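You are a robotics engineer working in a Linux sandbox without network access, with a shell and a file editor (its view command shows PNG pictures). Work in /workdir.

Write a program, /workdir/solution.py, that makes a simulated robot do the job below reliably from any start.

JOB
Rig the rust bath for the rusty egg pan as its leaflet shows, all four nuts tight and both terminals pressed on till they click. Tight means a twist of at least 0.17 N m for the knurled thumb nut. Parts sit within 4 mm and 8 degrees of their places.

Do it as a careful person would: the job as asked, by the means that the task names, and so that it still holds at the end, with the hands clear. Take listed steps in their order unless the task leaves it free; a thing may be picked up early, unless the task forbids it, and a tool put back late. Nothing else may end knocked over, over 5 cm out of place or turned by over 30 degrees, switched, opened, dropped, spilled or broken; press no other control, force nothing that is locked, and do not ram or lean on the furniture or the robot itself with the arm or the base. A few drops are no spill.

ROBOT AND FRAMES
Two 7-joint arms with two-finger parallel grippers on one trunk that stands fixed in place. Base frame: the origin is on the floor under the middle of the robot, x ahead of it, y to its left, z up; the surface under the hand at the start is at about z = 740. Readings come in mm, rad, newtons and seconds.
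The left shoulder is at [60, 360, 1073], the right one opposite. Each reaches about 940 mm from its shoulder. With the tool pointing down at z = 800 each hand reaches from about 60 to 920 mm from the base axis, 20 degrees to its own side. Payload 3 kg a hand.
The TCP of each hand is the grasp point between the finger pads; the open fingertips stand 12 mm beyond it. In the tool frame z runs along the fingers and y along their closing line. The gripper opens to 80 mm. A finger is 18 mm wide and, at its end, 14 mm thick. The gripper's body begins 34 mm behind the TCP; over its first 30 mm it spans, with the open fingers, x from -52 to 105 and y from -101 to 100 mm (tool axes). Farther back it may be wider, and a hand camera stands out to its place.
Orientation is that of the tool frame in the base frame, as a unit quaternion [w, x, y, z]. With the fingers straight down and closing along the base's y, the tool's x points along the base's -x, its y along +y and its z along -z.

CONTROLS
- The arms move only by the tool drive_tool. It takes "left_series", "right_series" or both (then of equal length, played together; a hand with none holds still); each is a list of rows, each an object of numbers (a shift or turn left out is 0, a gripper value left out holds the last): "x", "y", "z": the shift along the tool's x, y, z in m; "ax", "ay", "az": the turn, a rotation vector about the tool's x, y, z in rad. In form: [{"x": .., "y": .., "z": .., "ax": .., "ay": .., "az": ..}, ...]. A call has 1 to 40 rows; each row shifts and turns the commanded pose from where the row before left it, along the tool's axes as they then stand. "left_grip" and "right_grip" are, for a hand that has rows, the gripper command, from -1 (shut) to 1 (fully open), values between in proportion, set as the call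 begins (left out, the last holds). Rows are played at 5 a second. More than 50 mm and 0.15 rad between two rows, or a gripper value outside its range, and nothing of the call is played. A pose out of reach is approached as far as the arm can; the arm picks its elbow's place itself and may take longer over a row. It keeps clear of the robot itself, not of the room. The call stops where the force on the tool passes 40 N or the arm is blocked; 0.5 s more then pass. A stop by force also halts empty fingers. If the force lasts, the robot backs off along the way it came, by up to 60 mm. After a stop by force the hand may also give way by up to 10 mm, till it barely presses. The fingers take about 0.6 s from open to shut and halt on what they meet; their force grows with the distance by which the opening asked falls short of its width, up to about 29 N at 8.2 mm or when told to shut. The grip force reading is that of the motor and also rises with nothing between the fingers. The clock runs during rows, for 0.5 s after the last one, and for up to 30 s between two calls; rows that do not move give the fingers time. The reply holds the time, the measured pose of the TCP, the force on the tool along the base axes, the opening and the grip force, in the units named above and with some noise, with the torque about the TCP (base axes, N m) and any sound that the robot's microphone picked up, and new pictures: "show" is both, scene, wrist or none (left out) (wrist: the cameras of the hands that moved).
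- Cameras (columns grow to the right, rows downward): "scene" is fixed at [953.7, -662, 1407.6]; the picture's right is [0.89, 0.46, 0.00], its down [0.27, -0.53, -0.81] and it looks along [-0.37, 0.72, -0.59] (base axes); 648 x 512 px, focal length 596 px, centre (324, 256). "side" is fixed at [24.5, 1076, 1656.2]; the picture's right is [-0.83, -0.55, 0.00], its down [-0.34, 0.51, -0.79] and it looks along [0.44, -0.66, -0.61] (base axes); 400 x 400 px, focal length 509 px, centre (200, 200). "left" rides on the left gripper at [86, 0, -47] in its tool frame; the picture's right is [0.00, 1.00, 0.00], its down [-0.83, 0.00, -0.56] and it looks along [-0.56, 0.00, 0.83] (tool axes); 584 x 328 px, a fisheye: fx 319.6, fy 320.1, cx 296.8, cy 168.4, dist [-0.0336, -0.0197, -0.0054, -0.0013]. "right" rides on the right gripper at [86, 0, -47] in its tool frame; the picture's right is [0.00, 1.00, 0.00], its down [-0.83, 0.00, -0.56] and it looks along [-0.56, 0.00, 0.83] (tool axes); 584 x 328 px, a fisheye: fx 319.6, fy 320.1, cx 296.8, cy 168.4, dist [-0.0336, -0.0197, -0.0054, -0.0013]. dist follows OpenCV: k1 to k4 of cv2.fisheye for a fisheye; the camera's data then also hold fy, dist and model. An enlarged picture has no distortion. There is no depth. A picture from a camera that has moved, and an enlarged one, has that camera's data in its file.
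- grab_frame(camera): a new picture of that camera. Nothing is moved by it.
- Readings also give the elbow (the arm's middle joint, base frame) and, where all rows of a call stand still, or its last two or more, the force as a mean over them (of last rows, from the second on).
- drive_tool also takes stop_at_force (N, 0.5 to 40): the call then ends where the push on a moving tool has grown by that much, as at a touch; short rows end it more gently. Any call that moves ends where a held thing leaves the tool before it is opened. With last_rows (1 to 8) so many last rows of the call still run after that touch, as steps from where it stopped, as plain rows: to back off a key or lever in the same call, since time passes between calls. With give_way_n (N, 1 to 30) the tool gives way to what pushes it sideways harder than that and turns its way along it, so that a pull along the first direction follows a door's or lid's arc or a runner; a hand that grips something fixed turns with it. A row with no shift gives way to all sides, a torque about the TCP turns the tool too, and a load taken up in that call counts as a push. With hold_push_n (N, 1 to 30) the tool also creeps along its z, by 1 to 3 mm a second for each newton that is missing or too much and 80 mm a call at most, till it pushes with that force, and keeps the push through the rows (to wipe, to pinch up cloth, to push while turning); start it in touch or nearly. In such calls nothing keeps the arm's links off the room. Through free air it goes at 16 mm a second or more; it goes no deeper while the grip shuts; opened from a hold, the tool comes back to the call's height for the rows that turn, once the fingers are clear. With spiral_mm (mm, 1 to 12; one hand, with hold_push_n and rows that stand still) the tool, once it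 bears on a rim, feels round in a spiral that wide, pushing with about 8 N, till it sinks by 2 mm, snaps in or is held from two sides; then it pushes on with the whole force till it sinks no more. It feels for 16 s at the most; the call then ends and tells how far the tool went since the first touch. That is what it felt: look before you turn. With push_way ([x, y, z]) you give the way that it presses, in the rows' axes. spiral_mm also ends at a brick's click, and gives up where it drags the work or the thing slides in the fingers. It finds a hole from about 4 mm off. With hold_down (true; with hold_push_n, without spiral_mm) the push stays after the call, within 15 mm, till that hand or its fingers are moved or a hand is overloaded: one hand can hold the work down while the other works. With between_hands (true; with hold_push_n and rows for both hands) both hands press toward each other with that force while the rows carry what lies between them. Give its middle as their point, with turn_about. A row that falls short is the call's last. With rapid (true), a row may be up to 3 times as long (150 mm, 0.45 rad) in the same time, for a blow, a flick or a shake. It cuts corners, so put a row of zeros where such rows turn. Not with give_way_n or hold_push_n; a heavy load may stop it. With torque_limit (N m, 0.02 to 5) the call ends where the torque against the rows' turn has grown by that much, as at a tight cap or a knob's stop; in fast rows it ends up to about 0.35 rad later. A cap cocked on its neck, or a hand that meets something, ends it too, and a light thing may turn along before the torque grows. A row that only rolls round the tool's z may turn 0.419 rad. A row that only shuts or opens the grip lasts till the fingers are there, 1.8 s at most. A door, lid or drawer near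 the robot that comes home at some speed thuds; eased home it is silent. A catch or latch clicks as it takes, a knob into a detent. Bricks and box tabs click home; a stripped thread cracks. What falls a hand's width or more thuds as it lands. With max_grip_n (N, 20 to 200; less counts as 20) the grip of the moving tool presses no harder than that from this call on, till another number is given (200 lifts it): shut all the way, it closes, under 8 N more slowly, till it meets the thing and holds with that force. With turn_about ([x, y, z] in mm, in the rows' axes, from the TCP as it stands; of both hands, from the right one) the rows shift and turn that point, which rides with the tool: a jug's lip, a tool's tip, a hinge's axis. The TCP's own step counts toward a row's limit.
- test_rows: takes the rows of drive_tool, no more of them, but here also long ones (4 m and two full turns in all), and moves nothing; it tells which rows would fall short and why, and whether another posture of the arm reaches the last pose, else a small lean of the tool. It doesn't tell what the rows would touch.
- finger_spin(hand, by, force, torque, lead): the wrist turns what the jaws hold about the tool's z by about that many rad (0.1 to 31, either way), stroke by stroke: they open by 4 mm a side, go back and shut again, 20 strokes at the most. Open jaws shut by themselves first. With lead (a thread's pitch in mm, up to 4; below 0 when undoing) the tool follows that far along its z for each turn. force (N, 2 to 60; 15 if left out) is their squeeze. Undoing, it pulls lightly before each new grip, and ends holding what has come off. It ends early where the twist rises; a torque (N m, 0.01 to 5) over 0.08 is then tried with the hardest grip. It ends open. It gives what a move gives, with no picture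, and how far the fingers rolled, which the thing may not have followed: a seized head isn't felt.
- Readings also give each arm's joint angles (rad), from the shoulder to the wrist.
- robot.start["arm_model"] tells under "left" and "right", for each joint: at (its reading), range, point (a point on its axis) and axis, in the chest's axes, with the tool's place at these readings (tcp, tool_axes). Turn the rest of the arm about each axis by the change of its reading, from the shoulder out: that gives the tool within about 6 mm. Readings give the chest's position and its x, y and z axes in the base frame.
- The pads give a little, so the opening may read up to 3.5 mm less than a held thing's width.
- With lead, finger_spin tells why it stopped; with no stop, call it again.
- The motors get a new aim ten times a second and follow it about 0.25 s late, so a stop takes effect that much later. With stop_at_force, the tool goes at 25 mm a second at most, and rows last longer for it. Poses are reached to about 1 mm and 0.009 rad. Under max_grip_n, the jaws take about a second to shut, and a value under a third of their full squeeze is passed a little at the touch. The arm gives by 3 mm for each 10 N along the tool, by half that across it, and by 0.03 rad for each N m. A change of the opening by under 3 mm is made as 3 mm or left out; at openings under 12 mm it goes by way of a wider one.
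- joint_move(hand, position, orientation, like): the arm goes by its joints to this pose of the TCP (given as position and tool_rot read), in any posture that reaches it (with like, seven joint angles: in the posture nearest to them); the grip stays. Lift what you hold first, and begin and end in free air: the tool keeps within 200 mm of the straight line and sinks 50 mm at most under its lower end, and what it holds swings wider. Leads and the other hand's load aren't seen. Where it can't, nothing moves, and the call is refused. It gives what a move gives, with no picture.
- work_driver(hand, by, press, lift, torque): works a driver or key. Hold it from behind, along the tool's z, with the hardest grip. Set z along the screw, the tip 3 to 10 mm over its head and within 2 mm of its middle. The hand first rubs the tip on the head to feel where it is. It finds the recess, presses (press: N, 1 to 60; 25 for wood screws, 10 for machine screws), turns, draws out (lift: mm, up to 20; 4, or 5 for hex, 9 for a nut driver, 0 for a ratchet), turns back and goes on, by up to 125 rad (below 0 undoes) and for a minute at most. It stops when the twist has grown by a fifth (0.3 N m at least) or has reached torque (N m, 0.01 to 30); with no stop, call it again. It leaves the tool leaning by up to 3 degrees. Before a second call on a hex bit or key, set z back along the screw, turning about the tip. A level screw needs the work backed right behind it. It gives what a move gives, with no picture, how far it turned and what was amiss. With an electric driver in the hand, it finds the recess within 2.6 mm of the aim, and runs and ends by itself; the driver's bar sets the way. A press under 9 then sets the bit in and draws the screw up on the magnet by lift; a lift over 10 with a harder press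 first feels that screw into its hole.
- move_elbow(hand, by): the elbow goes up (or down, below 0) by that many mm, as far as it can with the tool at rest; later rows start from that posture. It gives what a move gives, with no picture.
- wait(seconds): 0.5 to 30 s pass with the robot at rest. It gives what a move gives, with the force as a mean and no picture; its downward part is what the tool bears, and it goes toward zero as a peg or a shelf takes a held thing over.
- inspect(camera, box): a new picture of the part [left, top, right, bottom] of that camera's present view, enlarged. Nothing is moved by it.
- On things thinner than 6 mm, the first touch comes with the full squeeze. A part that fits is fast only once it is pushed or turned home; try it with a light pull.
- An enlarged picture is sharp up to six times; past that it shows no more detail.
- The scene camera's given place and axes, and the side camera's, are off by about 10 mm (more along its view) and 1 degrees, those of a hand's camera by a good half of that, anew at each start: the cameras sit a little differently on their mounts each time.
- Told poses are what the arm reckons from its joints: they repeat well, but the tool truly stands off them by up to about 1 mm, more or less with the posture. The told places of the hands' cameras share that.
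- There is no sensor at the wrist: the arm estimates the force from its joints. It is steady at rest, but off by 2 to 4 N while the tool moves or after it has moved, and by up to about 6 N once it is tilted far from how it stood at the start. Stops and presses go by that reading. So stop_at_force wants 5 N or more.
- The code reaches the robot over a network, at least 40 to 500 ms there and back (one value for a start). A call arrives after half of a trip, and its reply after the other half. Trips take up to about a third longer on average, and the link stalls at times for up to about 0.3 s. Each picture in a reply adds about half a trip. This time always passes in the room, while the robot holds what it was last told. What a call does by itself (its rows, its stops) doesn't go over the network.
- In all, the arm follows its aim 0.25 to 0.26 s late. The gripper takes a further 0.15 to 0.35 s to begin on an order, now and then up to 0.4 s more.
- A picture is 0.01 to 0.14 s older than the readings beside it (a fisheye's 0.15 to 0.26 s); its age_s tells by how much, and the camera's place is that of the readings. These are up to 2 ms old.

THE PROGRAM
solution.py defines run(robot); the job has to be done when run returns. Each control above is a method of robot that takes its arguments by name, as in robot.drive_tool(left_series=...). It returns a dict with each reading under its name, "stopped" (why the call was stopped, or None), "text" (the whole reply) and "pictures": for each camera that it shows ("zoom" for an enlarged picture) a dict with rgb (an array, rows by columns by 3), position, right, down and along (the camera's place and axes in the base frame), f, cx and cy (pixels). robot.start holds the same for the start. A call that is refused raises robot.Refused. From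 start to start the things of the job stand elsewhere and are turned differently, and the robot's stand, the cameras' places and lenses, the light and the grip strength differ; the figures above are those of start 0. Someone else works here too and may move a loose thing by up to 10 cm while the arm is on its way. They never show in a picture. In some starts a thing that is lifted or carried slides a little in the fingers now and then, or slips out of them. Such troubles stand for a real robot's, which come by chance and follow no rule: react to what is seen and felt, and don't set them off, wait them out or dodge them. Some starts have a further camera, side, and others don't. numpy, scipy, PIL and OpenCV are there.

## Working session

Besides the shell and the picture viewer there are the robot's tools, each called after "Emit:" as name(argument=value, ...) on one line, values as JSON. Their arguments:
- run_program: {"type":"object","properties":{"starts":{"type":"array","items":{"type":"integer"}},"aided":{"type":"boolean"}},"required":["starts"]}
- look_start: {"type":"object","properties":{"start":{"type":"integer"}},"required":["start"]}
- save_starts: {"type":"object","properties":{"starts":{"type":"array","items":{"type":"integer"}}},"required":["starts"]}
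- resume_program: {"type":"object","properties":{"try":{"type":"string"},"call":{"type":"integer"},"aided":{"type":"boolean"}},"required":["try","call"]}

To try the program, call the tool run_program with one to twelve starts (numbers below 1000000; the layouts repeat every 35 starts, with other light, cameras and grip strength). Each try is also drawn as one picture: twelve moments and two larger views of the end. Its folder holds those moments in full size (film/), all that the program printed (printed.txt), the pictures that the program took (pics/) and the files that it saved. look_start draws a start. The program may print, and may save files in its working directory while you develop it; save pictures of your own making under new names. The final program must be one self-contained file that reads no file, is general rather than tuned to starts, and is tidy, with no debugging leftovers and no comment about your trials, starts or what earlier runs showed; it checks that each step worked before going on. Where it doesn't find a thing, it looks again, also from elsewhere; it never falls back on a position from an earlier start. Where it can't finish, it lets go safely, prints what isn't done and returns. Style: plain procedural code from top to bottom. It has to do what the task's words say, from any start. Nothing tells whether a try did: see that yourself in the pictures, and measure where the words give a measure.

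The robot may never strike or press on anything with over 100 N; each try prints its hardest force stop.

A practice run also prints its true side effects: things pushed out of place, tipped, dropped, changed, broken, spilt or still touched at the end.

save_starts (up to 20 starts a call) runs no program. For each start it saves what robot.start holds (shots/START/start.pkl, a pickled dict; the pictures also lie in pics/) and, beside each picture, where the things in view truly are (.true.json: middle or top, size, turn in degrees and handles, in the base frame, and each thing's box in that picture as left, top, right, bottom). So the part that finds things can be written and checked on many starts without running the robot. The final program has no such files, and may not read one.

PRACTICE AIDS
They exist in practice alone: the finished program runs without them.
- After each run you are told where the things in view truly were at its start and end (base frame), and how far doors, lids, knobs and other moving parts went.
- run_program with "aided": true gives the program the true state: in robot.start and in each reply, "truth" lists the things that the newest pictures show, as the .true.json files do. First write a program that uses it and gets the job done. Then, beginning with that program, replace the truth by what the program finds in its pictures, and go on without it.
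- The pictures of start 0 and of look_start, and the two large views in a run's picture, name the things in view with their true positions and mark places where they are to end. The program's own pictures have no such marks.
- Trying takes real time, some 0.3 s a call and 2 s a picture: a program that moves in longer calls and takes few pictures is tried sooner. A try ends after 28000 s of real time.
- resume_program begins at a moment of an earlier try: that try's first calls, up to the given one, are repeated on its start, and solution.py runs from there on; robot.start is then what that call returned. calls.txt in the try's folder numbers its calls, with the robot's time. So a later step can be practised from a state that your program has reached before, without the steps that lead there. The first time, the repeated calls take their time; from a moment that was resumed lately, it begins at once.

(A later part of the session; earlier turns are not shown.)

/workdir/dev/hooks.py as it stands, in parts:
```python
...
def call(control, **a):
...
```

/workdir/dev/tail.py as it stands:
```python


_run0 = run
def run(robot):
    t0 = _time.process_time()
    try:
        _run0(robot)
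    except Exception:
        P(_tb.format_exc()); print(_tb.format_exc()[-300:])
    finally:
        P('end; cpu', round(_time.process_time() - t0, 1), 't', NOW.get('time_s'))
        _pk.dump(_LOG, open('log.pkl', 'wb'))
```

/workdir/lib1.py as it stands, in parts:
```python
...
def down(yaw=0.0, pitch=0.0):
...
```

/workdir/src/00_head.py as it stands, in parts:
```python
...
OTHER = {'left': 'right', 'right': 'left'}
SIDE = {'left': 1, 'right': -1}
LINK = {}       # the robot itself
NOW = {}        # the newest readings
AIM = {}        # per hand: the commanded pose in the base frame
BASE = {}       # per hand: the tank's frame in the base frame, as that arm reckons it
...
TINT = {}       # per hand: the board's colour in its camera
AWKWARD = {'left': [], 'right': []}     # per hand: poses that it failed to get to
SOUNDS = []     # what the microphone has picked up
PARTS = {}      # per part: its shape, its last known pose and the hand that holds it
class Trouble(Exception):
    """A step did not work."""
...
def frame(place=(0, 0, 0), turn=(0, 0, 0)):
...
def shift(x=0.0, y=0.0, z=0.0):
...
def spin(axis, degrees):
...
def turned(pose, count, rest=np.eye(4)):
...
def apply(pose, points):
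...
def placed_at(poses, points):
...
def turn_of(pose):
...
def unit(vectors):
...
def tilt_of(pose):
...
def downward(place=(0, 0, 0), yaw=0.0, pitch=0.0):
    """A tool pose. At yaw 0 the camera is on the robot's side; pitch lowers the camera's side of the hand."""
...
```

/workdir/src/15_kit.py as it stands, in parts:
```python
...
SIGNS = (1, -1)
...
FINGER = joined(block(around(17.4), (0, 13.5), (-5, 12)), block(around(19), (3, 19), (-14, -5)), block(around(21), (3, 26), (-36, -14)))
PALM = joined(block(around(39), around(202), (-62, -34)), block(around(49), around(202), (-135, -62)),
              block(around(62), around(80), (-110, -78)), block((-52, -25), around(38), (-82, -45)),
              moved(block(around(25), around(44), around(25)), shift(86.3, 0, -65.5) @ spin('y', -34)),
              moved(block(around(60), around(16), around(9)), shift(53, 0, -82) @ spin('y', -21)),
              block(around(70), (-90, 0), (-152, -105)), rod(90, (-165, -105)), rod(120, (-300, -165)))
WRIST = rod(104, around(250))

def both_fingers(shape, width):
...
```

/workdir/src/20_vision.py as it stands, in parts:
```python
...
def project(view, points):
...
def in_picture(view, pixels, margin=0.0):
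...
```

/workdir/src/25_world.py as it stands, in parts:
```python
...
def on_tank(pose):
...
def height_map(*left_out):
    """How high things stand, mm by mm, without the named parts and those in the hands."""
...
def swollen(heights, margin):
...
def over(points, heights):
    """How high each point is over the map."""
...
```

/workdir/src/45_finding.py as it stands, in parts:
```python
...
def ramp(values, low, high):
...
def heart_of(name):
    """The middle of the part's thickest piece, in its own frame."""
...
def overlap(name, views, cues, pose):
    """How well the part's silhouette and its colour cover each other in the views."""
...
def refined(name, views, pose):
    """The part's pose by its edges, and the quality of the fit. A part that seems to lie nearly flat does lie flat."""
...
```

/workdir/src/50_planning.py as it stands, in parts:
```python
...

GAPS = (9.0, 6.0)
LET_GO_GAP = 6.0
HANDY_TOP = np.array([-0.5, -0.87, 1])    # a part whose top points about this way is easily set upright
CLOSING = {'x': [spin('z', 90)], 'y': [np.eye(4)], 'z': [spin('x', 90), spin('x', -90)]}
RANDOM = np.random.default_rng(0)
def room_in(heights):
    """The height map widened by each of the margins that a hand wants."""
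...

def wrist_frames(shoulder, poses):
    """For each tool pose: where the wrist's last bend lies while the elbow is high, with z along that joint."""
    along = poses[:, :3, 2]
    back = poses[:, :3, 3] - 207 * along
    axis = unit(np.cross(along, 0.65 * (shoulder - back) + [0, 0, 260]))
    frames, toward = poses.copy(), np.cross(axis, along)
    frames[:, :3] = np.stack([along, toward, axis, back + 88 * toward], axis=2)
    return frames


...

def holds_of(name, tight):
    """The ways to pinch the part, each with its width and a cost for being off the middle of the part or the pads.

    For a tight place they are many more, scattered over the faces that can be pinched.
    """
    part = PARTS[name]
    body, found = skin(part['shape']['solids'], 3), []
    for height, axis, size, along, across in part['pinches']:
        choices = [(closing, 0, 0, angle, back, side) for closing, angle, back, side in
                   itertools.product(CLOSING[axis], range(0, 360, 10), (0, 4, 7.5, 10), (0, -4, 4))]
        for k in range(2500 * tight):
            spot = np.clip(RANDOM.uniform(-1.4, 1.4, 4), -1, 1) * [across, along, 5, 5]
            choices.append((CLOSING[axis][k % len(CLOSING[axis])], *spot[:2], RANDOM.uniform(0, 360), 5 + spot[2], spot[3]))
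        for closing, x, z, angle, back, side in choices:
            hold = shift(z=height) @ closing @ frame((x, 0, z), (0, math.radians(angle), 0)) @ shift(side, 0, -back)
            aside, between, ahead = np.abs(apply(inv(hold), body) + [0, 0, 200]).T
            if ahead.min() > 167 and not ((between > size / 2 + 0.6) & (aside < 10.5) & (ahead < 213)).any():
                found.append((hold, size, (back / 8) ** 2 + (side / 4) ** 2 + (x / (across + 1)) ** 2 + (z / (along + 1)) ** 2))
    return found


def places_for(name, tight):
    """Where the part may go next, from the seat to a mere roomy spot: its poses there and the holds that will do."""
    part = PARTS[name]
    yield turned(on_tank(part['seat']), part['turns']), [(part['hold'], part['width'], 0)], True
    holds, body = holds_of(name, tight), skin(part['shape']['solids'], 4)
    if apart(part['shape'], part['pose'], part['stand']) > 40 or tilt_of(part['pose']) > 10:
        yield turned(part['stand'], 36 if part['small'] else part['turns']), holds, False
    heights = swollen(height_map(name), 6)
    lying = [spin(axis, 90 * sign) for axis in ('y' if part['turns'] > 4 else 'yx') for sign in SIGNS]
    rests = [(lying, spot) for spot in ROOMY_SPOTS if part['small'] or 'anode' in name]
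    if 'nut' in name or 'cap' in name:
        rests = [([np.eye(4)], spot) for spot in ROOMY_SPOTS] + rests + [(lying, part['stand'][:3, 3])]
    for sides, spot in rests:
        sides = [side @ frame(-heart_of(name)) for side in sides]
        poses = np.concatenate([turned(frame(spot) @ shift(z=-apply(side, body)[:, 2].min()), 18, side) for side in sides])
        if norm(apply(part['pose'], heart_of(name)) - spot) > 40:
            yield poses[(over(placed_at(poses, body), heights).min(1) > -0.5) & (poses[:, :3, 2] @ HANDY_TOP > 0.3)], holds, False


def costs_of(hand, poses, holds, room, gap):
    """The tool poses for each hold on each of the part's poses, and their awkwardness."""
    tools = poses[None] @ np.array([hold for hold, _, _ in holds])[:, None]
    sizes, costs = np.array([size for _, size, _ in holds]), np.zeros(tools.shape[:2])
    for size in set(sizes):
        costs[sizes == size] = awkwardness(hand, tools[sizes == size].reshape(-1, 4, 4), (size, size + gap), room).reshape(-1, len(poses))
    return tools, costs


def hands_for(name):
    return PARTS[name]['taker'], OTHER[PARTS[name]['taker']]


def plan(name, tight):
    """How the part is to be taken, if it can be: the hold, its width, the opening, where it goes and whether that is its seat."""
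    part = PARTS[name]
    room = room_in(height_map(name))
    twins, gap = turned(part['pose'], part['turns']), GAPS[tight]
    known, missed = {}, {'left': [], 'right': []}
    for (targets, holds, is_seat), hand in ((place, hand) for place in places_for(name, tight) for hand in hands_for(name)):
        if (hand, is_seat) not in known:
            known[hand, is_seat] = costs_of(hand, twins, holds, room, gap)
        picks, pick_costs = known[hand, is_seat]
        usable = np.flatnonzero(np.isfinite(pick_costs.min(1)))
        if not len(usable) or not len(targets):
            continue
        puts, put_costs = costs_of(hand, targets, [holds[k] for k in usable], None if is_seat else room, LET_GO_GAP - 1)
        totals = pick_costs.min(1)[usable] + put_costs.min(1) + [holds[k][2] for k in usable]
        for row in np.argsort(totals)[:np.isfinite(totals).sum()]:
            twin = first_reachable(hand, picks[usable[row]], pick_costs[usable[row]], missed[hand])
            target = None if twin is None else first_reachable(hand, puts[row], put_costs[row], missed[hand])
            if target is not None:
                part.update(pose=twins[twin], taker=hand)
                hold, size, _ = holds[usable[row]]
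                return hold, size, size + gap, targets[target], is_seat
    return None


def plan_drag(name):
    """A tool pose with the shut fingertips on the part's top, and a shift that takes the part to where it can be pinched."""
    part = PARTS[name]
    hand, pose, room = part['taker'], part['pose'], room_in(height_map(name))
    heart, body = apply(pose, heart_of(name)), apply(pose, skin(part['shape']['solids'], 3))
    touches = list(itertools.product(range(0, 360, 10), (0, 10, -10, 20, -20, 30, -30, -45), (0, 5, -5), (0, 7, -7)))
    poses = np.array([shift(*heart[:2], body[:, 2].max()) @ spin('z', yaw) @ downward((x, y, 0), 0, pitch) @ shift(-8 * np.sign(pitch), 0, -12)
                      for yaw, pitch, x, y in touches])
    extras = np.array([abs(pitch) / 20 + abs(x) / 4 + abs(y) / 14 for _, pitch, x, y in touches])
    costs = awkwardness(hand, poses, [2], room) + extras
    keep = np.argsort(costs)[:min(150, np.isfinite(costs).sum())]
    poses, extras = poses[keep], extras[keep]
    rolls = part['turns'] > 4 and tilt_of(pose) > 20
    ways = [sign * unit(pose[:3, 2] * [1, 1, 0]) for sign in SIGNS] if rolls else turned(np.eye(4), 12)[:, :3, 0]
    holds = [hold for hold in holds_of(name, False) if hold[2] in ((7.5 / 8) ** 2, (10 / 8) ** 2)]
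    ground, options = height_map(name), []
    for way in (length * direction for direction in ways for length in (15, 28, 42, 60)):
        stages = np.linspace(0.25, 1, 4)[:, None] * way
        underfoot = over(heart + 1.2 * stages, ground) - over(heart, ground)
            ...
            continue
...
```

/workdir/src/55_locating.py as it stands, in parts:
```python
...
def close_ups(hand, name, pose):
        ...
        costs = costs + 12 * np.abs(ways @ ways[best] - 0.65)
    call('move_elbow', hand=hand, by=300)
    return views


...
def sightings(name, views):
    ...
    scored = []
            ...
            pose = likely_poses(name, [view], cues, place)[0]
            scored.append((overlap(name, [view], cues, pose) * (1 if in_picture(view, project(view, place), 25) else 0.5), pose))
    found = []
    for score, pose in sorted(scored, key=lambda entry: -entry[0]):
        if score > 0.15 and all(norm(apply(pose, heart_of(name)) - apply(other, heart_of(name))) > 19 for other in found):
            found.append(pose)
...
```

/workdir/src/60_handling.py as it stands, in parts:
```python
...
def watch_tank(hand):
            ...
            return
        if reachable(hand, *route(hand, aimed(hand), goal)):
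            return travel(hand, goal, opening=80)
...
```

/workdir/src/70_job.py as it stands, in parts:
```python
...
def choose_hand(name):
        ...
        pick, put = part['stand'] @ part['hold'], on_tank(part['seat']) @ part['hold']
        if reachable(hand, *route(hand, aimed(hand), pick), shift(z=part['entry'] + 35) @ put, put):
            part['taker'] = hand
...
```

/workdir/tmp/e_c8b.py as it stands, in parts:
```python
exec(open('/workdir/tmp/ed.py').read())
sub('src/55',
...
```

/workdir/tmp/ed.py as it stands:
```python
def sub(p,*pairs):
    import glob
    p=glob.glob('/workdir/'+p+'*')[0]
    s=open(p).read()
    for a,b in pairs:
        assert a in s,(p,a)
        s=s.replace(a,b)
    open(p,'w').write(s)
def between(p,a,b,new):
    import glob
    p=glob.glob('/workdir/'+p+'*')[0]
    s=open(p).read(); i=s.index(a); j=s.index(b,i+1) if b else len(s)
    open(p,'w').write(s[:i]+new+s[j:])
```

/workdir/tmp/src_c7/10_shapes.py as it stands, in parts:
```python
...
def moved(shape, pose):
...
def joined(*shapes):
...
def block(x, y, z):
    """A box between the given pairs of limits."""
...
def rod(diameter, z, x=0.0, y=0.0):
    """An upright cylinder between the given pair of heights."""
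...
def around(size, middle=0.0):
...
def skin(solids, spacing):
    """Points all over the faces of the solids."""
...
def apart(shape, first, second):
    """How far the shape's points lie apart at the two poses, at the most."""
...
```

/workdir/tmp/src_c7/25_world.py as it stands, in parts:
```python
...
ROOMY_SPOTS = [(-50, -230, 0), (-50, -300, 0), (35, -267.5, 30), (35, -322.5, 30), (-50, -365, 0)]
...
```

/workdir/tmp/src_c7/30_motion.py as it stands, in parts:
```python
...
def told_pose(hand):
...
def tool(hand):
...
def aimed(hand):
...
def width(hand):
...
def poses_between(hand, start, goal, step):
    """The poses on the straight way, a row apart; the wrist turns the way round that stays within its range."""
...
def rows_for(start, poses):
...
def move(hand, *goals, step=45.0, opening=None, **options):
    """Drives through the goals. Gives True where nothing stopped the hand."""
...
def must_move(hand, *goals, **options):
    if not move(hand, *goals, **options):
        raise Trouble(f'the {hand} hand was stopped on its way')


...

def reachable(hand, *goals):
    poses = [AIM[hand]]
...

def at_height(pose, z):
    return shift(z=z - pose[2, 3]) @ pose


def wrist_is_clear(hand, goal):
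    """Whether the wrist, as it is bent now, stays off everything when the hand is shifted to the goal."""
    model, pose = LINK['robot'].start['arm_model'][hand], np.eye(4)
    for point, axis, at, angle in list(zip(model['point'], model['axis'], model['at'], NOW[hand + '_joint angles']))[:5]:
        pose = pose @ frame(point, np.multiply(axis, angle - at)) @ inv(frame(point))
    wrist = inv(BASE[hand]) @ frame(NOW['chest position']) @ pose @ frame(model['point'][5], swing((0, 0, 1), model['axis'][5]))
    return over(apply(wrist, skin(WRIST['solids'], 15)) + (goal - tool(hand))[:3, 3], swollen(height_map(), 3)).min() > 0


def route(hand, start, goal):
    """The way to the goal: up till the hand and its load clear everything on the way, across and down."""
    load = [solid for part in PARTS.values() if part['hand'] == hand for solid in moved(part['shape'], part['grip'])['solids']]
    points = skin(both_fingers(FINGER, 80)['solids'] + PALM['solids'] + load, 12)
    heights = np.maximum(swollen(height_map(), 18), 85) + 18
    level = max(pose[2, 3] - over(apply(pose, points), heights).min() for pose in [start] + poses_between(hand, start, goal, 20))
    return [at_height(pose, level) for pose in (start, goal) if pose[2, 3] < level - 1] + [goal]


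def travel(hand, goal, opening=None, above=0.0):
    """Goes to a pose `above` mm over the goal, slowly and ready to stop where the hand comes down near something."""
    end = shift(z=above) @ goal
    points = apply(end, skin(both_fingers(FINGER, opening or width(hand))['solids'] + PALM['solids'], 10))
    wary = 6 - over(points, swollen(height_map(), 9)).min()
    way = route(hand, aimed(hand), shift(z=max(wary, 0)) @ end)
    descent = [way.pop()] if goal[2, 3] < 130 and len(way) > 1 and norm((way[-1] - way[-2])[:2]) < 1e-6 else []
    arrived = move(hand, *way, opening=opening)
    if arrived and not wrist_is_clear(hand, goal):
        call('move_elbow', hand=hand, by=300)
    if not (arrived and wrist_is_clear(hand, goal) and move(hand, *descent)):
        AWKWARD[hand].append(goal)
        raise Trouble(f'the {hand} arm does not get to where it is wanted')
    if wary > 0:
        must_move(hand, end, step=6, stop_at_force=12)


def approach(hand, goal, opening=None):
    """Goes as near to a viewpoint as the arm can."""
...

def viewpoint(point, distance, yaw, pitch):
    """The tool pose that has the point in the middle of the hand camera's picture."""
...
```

```bash
cd /workdir && python3 - <<'EOF'
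import pickle
s=pickle.load(open('/workdir/shots/0/start.pkl','rb'))
print(s['arm_model']['left']['range'], s['left_joint angles'])
EOF
cat > tmp/e_c8c.py <<'EOF'
exec(open('/workdir/tmp/ed.py').read())
sub('src/15',("WRIST = rod(104, around(250))","FOREARM = joined(moved(rod(104, around(250)), spin('x', 90)), block(around(100), around(220), (-260, 0)))"))
sub('src/00',("AWKWARD = {'left': [], 'right': []}     # per hand: poses that it failed to get to","AWKWARD = {'left': [], 'right': []}     # per hand: the poses that it failed to get to"))
sub('src/30',("""    if not move(hand, *goals, **options):
        raise""","""    if not move(hand, *goals, **options):
        AWKWARD[hand].append(goals[-1])
        raise"""))
between('src/30','def reachable(','def viewpoint(','''def at_height(pose, z):
    return shift(z=z - pose[2, 3]) @ pose


def route(hand, goal):
    """The way to the goal: up till the hand and its load clear everything on the way, across and down."""
    start = aimed(hand)
    load = [solid for part in PARTS.values() if part['hand'] == hand for solid in moved(part['shape'], part['grip'])['solids']]
    points = skin(both_fingers(FINGER, 80)['solids'] + PALM['solids'] + load, 12)
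    heights = np.maximum(swollen(height_map(), 18), 85) + 18
    level = max(pose[2, 3] - over(apply(pose, points), heights).min() for pose in [start] + poses_between(hand, start, goal, 20))
    return [at_height(pose, level) for pose in (start, goal) if pose[2, 3] < level - 1] + [goal]


def rest_pose(hand):
    return downward((400, SIDE[hand] * 580, 1100))


def raise_elbow(hand):
    angles = NOW[hand + '_joint angles']
    if abs(math.sin(angles[1]) * math.sin(angles[2])) > 0.25:
        call('move_elbow', hand=hand, by=300)
        AIM[hand] = told_pose(hand)


def ease(hand):
    """Gives the arm an easy posture. Where its joints have wound themselves up, it unwinds out at its own side."""
    raise_elbow(hand)
    angles = NOW[hand + '_joint angles']
    if abs(angles[2]) > 1.6 or abs(angles[4]) > 2.3:
        move(hand, *route(hand, inv(BASE[hand]) @ rest_pose(hand)))
        call('joint_move', hand=hand, position=rest_pose(hand)[:3, 3].tolist(), orientation=[0, 0, 1, 0],
             like=list(LINK['robot'].start[hand + '_joint angles']))
        AIM[hand] = told_pose(hand)


def reachable(hand, goal, *further):
    """Whether the hand can travel to the goal and go straight on through the further poses."""
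    ease(hand)
    poses = [AIM[hand]]
    for pose in route(hand, goal) + list(further):
        poses += poses_between(hand, poses[-1], BASE[hand] @ pose, 150)[2::3] + [BASE[hand] @ pose]
    try:
        return 'every row is in reach' in call('test_rows', **{hand + '_series': rows_for(poses[0], poses[1:])})['text']
    except LINK['robot'].Refused:
        return False


def forearm_gap(hand, goal):
    """How high the forearm, as it lies now, stays over everything when the hand is shifted to the goal."""
    model, pose = LINK['robot'].start['arm_model'][hand], inv(BASE[hand]) @ frame(NOW['chest position'])
    for point, axis, at, angle in list(zip(model['point'], model['axis'], model['at'], NOW[hand + '_joint angles']))[:5]:
        pose = pose @ frame(point, np.multiply(axis, angle - at)) @ inv(frame(point))
    along, across = model['axis'][4:6]
    points = model['point'][5] + skin(FOREARM['solids'], 15) @ [np.cross(across, along), across, along]
    return over(apply(pose, points) + (goal - tool(hand))[:3, 3], swollen(height_map(), 3)).min()


def travel(hand, goal, opening=None, above=0.0):
    """Goes to a pose `above` mm over the goal, slowly and ready to stop where the hand comes down near something."""
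    ease(hand)
    end = shift(z=above) @ goal
    points = apply(end, skin(both_fingers(FINGER, opening or width(hand))['solids'] + PALM['solids'], 10))
    wary = 6 - over(points, swollen(height_map(), 9)).min()
    way = route(hand, shift(z=max(wary, 0)) @ end)
    descent = [way.pop()] if goal[2, 3] < 130 and len(way) > 1 and norm((way[-1] - way[-2])[:2]) < 1e-6 else []
    arrived = move(hand, *way, opening=opening)
    raise_elbow(hand)
    if not (arrived and forearm_gap(hand, goal) > 0 and move(hand, *descent)):
        AWKWARD[hand].append(goal)
        raise Trouble(f'the {hand} arm does not get to where it is wanted')
    if wary > 0:
        must_move(hand, end, step=6, stop_at_force=12)


def approach(hand, goal, opening=None):
    """Goes as near to a viewpoint as the arm can."""
    ease(hand)
    move(hand, *route(hand, goal), opening=opening)


def park(hand):
    if norm((AIM[hand] - rest_pose(hand))[:3, 3]) > 20:
        travel(hand, inv(BASE[hand]) @ rest_pose(hand))


''')
between('src/50','def wrist_frames(','def holds_of(','''def easiest_postures(hand, poses):
    """For each tool pose: the forearm's frame in the arm's easiest posture with the elbow up, and the strain of that posture."""
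    least, most = LINK['robot'].start['arm_model'][hand]['range'][6]
    wrists = poses[:, None] @ np.array([frame((0, 0, -207), (0, 0, np.pi - roll)) @ shift(-88) for roll in np.linspace(least + 0.2, most - 0.2, 32)])
    way = wrists[..., :3, 3] - apply(inv(BASE[hand]), (60, SIDE[hand] * 360, 1073))
    reach, outward = norm(way, axis=-1), unit(way * [1, 1, 0])
    # Shoulder, elbow and wrist form a triangle; the forearm's axis is cranked against its side.
    dip = np.arccos(np.minimum((reach ** 2 + 392.8 ** 2 - 326.6 ** 2) / (2 * 392.8 * reach), 1)) + 0.212 - np.arcsin(way[..., 2] / reach)
    along = np.cos(dip)[..., None] * outward - np.sin(dip)[..., None] * [0, 0, 1]
    x, askew, z = np.einsum('pkij,pki->jpk', wrists[..., :3, :3], along)
    bend = np.arctan2(x, z)
    twist = np.arccos(np.clip((np.cross(outward, [0, 0, 1]) * wrists[..., :3, 1]).sum(-1), -1, 1))
    strain = (askew / 0.25) ** 2 + (twist / 1.7) ** 4 + twist * ramp(bend, 0.3, -0.1) + 3 * ramp(bend, -0.1, -0.4)
    strain[(strain > 4.5) | (bend < -0.4) | (reach < 230) | (reach > 710)] = np.inf
    best = np.arange(len(poses)), strain.argmin(1)
    forearms = wrists[best]
    forearms[:, :3, :3] = forearms[:, :3, :3] @ Rotation.from_rotvec(bend[best][:, None] * [0, 1, 0]).as_matrix()
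    return forearms, strain[best]


def awkwardness(hand, poses, openings, room):
    """For each tool pose: how it strains the arm and how near the hand comes to things; infinite where it can't be."""
    lean, roll = np.degrees(np.arccos(np.clip(-poses[:, 2, 2], -1, 1))), np.abs(poses[:, 2, 1])
    yaw = np.arctan2(-poses[:, 0, 1], poses[:, 1, 1]) + SIDE[hand] * math.radians(60)
    costs = (lean / 45) ** 2 + 4 * roll - 0.3 * np.cos(yaw) + RANDOM.uniform(0.3, 0.4, len(poses))
    for failed in AWKWARD[hand]:
        costs += 3 * ((norm((poses - failed)[:, :3, 3], axis=1) < 25) & ((poses * failed)[:, :3, :3].sum((1, 2)) > 2.9))
    costs[(lean > 92) | (roll > 0.25)] = np.inf
    fingers = [solid for size in openings for solid in both_fingers(FINGER, size)['solids']]
    bodies = (skin(fingers, 6), 0), (skin(PALM['solids'], 13), 3), (skin(FOREARM['solids'], 30), 3)
    possible = np.flatnonzero(np.isfinite(costs))
    for some in (possible[first:first + 500] for first in range(0, len(possible), 500)):
        forearms, strain = easiest_postures(hand, poses[some])
        costs[some] += strain
        for frames, (points, extra) in zip((poses[some], poses[some], forearms), bodies if room else ()):
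            left = np.isfinite(costs[some])
            placed = placed_at(frames[left], points)
            for margin, above, fine in ((2, 1, np.inf), (4, 1.8, 1.5), (8, 2.4, 0.6)):
                costs[some[left]] += np.where(over(placed, room[margin + extra]).min(1) < above + extra, fine, 0)
    return costs


def first_reachable(hand, poses, costs, missed):
    """The index of the cheapest pose that the hand can get to, or None. Poses out of reach are noted in `missed`."""
    for index in np.argsort(costs)[:np.isfinite(costs).sum()]:
        pose = poses[index]
        if all(norm(turn_of(inv(other) @ pose)) > 0.3 or norm((other - pose)[:3, 3]) > 25 for other in missed):
            park(OTHER[hand])
            if reachable(hand, pose):
                return index
            missed.append(pose)
    return None


''')
between('src/50','def places_for(','def plan_drag(','''def costs_of(hand, poses, holds, room, gap):
    """The tool poses for each hold on each of the part's poses, and their awkwardness."""
    tools = poses[None] @ np.array([hold for hold, _, _ in holds])[:, None]
    sizes, costs = np.array([size for _, size, _ in holds]), np.zeros(tools.shape[:2])
    for size in set(sizes):
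        costs[sizes == size] = awkwardness(hand, tools[sizes == size].reshape(-1, 4, 4), (size, size + gap), room).reshape(-1, len(poses))
    return tools, costs


def rests_on(name, sides, spots, room):
    """Poses of the part on the spots, and how awkward it is to take it from there so that it can be set upright."""
    part = PARTS[name]
    body, poses = skin(part['shape']['solids'], 4), []
    for side, spot in itertools.product(sides, spots):
        side = side @ frame(-heart_of(name))
        if norm(apply(part['pose'], heart_of(name)) - spot) > 40:
            poses += list(turned(frame(spot) @ shift(z=-apply(side, body)[:, 2].min()), 18, side))
    poses = np.array([pose for pose in poses if over(apply(pose, body), room[7]).min() > -0.5])
    if not len(poses):
        return poses, np.zeros(0)
    holds = [hold for hold in holds_of(name, False) if hold[0][2, 2] < -0.4]
    costs = costs_of('right', poses, holds, room, GAPS[0])[1].min(0)
    best = np.argsort(costs)[:min(60, np.isfinite(costs).sum())]
    return poses[best], costs[best]


def places_for(name, tight, room):
    """Where the part may go next, from the seat to a mere roomy spot: the holds that will do, its poses there and their costs."""
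    part = PARTS[name]
    yield [(part['hold'], part['width'], 0)], turned(on_tank(part['seat']), part['turns']), 0, True
    holds = holds_of(name, tight)
    if apart(part['shape'], part['pose'], part['stand']) > 40 or tilt_of(part['pose']) > 10:
        yield holds, turned(part['stand'], 36 if part['small'] else part['turns']), 0, False
    lying = [spin(axis, 90 * sign) for axis in ('y' if part['turns'] > 4 else 'yx') for sign in SIGNS]
    if 'nut' in name or 'cap' in name:
        rests = ([np.eye(4)], ROOMY_SPOTS), (lying, ROOMY_SPOTS), (lying, [part['stand'][:3, 3]])
    else:
        rests = [(lying, ROOMY_SPOTS)] if part['small'] or 'anode' in name else []
    for sides, spots in rests:
        yield holds, *rests_on(name, sides, spots, room), False


def hands_for(name):
    return PARTS[name]['taker'], OTHER[PARTS[name]['taker']]


def plan(name, tight):
    """How the part is to be taken, if it can be: the hold, its width, the opening, where it goes and whether that is its seat."""
    part = PARTS[name]
    room = room_in(height_map(name))
    twins, gap = turned(part['pose'], part['turns']), GAPS[tight]
    known, missed = {}, {'left': [], 'right': []}
    for (holds, targets, onward, is_seat), hand in ((place, hand) for place in places_for(name, tight, room) for hand in hands_for(name)):
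        if (hand, is_seat) not in known:
            known[hand, is_seat] = costs_of(hand, twins, holds, room, gap)
        picks, pick_costs = known[hand, is_seat]
        pick_costs = np.where(pick_costs < WORST_PICKS[tight], pick_costs, np.inf)
        usable = np.flatnonzero(np.isfinite(pick_costs.min(1)))
        if not len(usable) or not len(targets):
            continue
        puts, put_costs = costs_of(hand, targets, [holds[k] for k in usable], None if is_seat else room, LET_GO_GAP - 1)
        put_costs += onward
        totals = pick_costs.min(1)[usable] + put_costs.min(1) + [holds[k][2] for k in usable]
        for row in np.argsort(totals)[:np.isfinite(totals).sum()]:
            twin = first_reachable(hand, picks[usable[row]], pick_costs[usable[row]], missed[hand])
            target = None if twin is None else first_reachable(hand, puts[row], put_costs[row], missed[hand])
            if target is not None:
                part.update(pose=twins[twin], taker=hand)
                hold, size, _ = holds[usable[row]]
                return hold, size, size + gap, targets[target], is_seat
    return None


''')
sub('src/50',("""GAPS = (9.0, 6.0)
LET_GO_GAP = 6.0
HANDY_TOP = np.array([-0.5, -0.87, 1])    # a part whose top points about this way is easily set upright
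""","""GAPS = (9.0, 6.0)           # by how much the fingers open wider than the part: with room, and in a tight place
WORST_PICKS = (4.0, 12.0)   # how awkward it may be to take it
LET_GO_GAP = 6.0
"""))
sub('src/55',("""    call('move_elbow', hand=hand, by=300)
    return views""","    return views"),
("""            scored.append((overlap(name, [view], cues, pose) * (1 if in_picture(view, project(view, place), 25) else 0.5), pose))
""","""            cover, whole = overlap(name, [view], cues, pose), in_picture(view, project(view, place), 25)
            if cover > (0.15 if whole else 0.3):
                scored.append(((cover + 2 * refined(name, [view], pose)[1]) * (1 if whole else 0.5), pose))
"""),
("""    for score, pose in sorted(scored, key=lambda entry: -entry[0]):
        if score > 0.15 and all(""","""    for _, pose in sorted(scored, key=lambda entry: -entry[0]):
        if all("""))
sub('src/60',("if reachable(hand, *route(hand, aimed(hand), goal)):","if reachable(hand, goal):"))
sub('src/70',("if reachable(hand, *route(hand, aimed(hand), pick), shift","if reachable(hand, pick, shift"))
EOF
cp -r src tmp/src_c8a; python3 tmp/e_c8c.py; grep -n "route(" src/*; grep -h "fasten:" runs/02[56]*/log.txt | sed -E 's/.*fasten: ([a-z ]+)[0-9]? ?q=([0-9.]+).*/\1 \2/' | awk '{q=$NF; $NF=""; a[$0]=a[$0]" "q} END{for(k in a){n=split(a[k],v," "); asort(v); print k,n,v[1],v[2],v[3],v[4],"med",v[int(n/2)]}}'
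```

```text
[[-2.86234, 2.86234], [-1.72788, 1.72788], [-2.86234, 2.86234], [0.10472, 3.03687], [-2.86234, 2.86234], [-0.57596, 3.12414], [-3.64774, 2.07694]] [-0.01, -0.175, 0.077, 2.297, 0.017, 1.019, 0.058]
src/30_motion.py:90:def route(hand, goal):
src/30_motion.py:116:        move(hand, *route(hand, inv(BASE[hand]) @ rest_pose(hand)))
src/30_motion.py:126:    for pose in route(hand, goal) + list(further):
src/30_motion.py:150:    way = route(hand, shift(z=max(wary, 0)) @ end)
src/30_motion.py:164:    move(hand, *route(hand, goal), opening=opening)
thermometer  19 0.35 0.52 0.58 0.60 med 0.70
screen  48 0.60 0.65 0.67 0.68 med 0.80
anode  89 0.38 0.48 0.49 0.50 med 0.62
short link  36 0.63 0.66 0.67 0.68 med 0.76
black cap  15 0.86 0.86 0.93 0.97 med 0.98
terminal link  18 0.51 0.53 0.54 0.54 med 0.60
red cap  15 0.74 0.77 0.77 0.78 med 0.78
nut  72 0.23 0.37 0.72 0.73 med 0.83
bridge  22 0.68 0.77 0.78 0.79 med 0.82
pan  24 0.58 0.60 0.61 0.61 med 0.63
long link  18 0.59 0.63 0.64 0.66 med 0.71
```

```bash
cd /workdir && wc -l src/* && cat build.py
```

```text
   89 src/00_head.py
  103 src/10_shapes.py
   57 src/15_kit.py
  159 src/20_vision.py
  108 src/25_world.py
  185 src/30_motion.py
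  113 src/40_calibrate.py
  170 src/45_finding.py
  190 src/50_planning.py
  121 src/55_locating.py
  253 src/60_handling.py
  122 src/70_job.py
 1670 total
#!/usr/bin/env python3
"""build.py final | build.py dev [exp.py] [resume RUN STAGE] [k=v]"""
import sys, glob, base64, pickle
src = '\n\n'.join(open(f).read() for f in sorted(glob.glob('/workdir/src/*.py')))
a = sys.argv[1:]
if a[0] == 'dev':
    DEV = {}
    if 'resume' in a:
        i = a.index('resume'); run = sorted(glob.glob(f'/workdir/runs/{a[i+1]}*'))[-1]
        raw = open(glob.glob(f'{run}/**/state_{a[i+2]}.pkl', recursive=True)[0], 'rb').read()
        DEV.update(state=base64.b64encode(raw).decode(), stage=a[i+2])
        if 'TINT' not in pickle.loads(raw):
            g = {}; exec(open('/workdir/tmp/lib.py').read(), g); r = a[i+1]
            g['state'](r, 'tank'); g['lay_out_kit'](); S = g['shots'](r); ns = sorted(S)
            DEV['tint'] = {h: [float(t) for t in g['board_tint'](h, [g['getview'](S, n) for n in k])] for h, k in (('left', ns[:4]), ('right', ns[4:8]))}
        print('try', run.split('/')[-1], 'call', pickle.loads(raw)['N'])
    DEV.update({s.split('=')[0]: eval(s.split('=')[1]) for s in a if '=' in s})
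    src += open('/workdir/dev/hooks.py').read() + f'\nDEV = {DEV!r}\n'
    for s in a:
        if s.endswith('.py'): src += '\n' + open('/workdir/dev/' + s).read()
    src += open('/workdir/dev/tail.py').read()
compile(src, 'solution.py', 'exec')
open('/workdir/solution.py', 'w').write(src)
```

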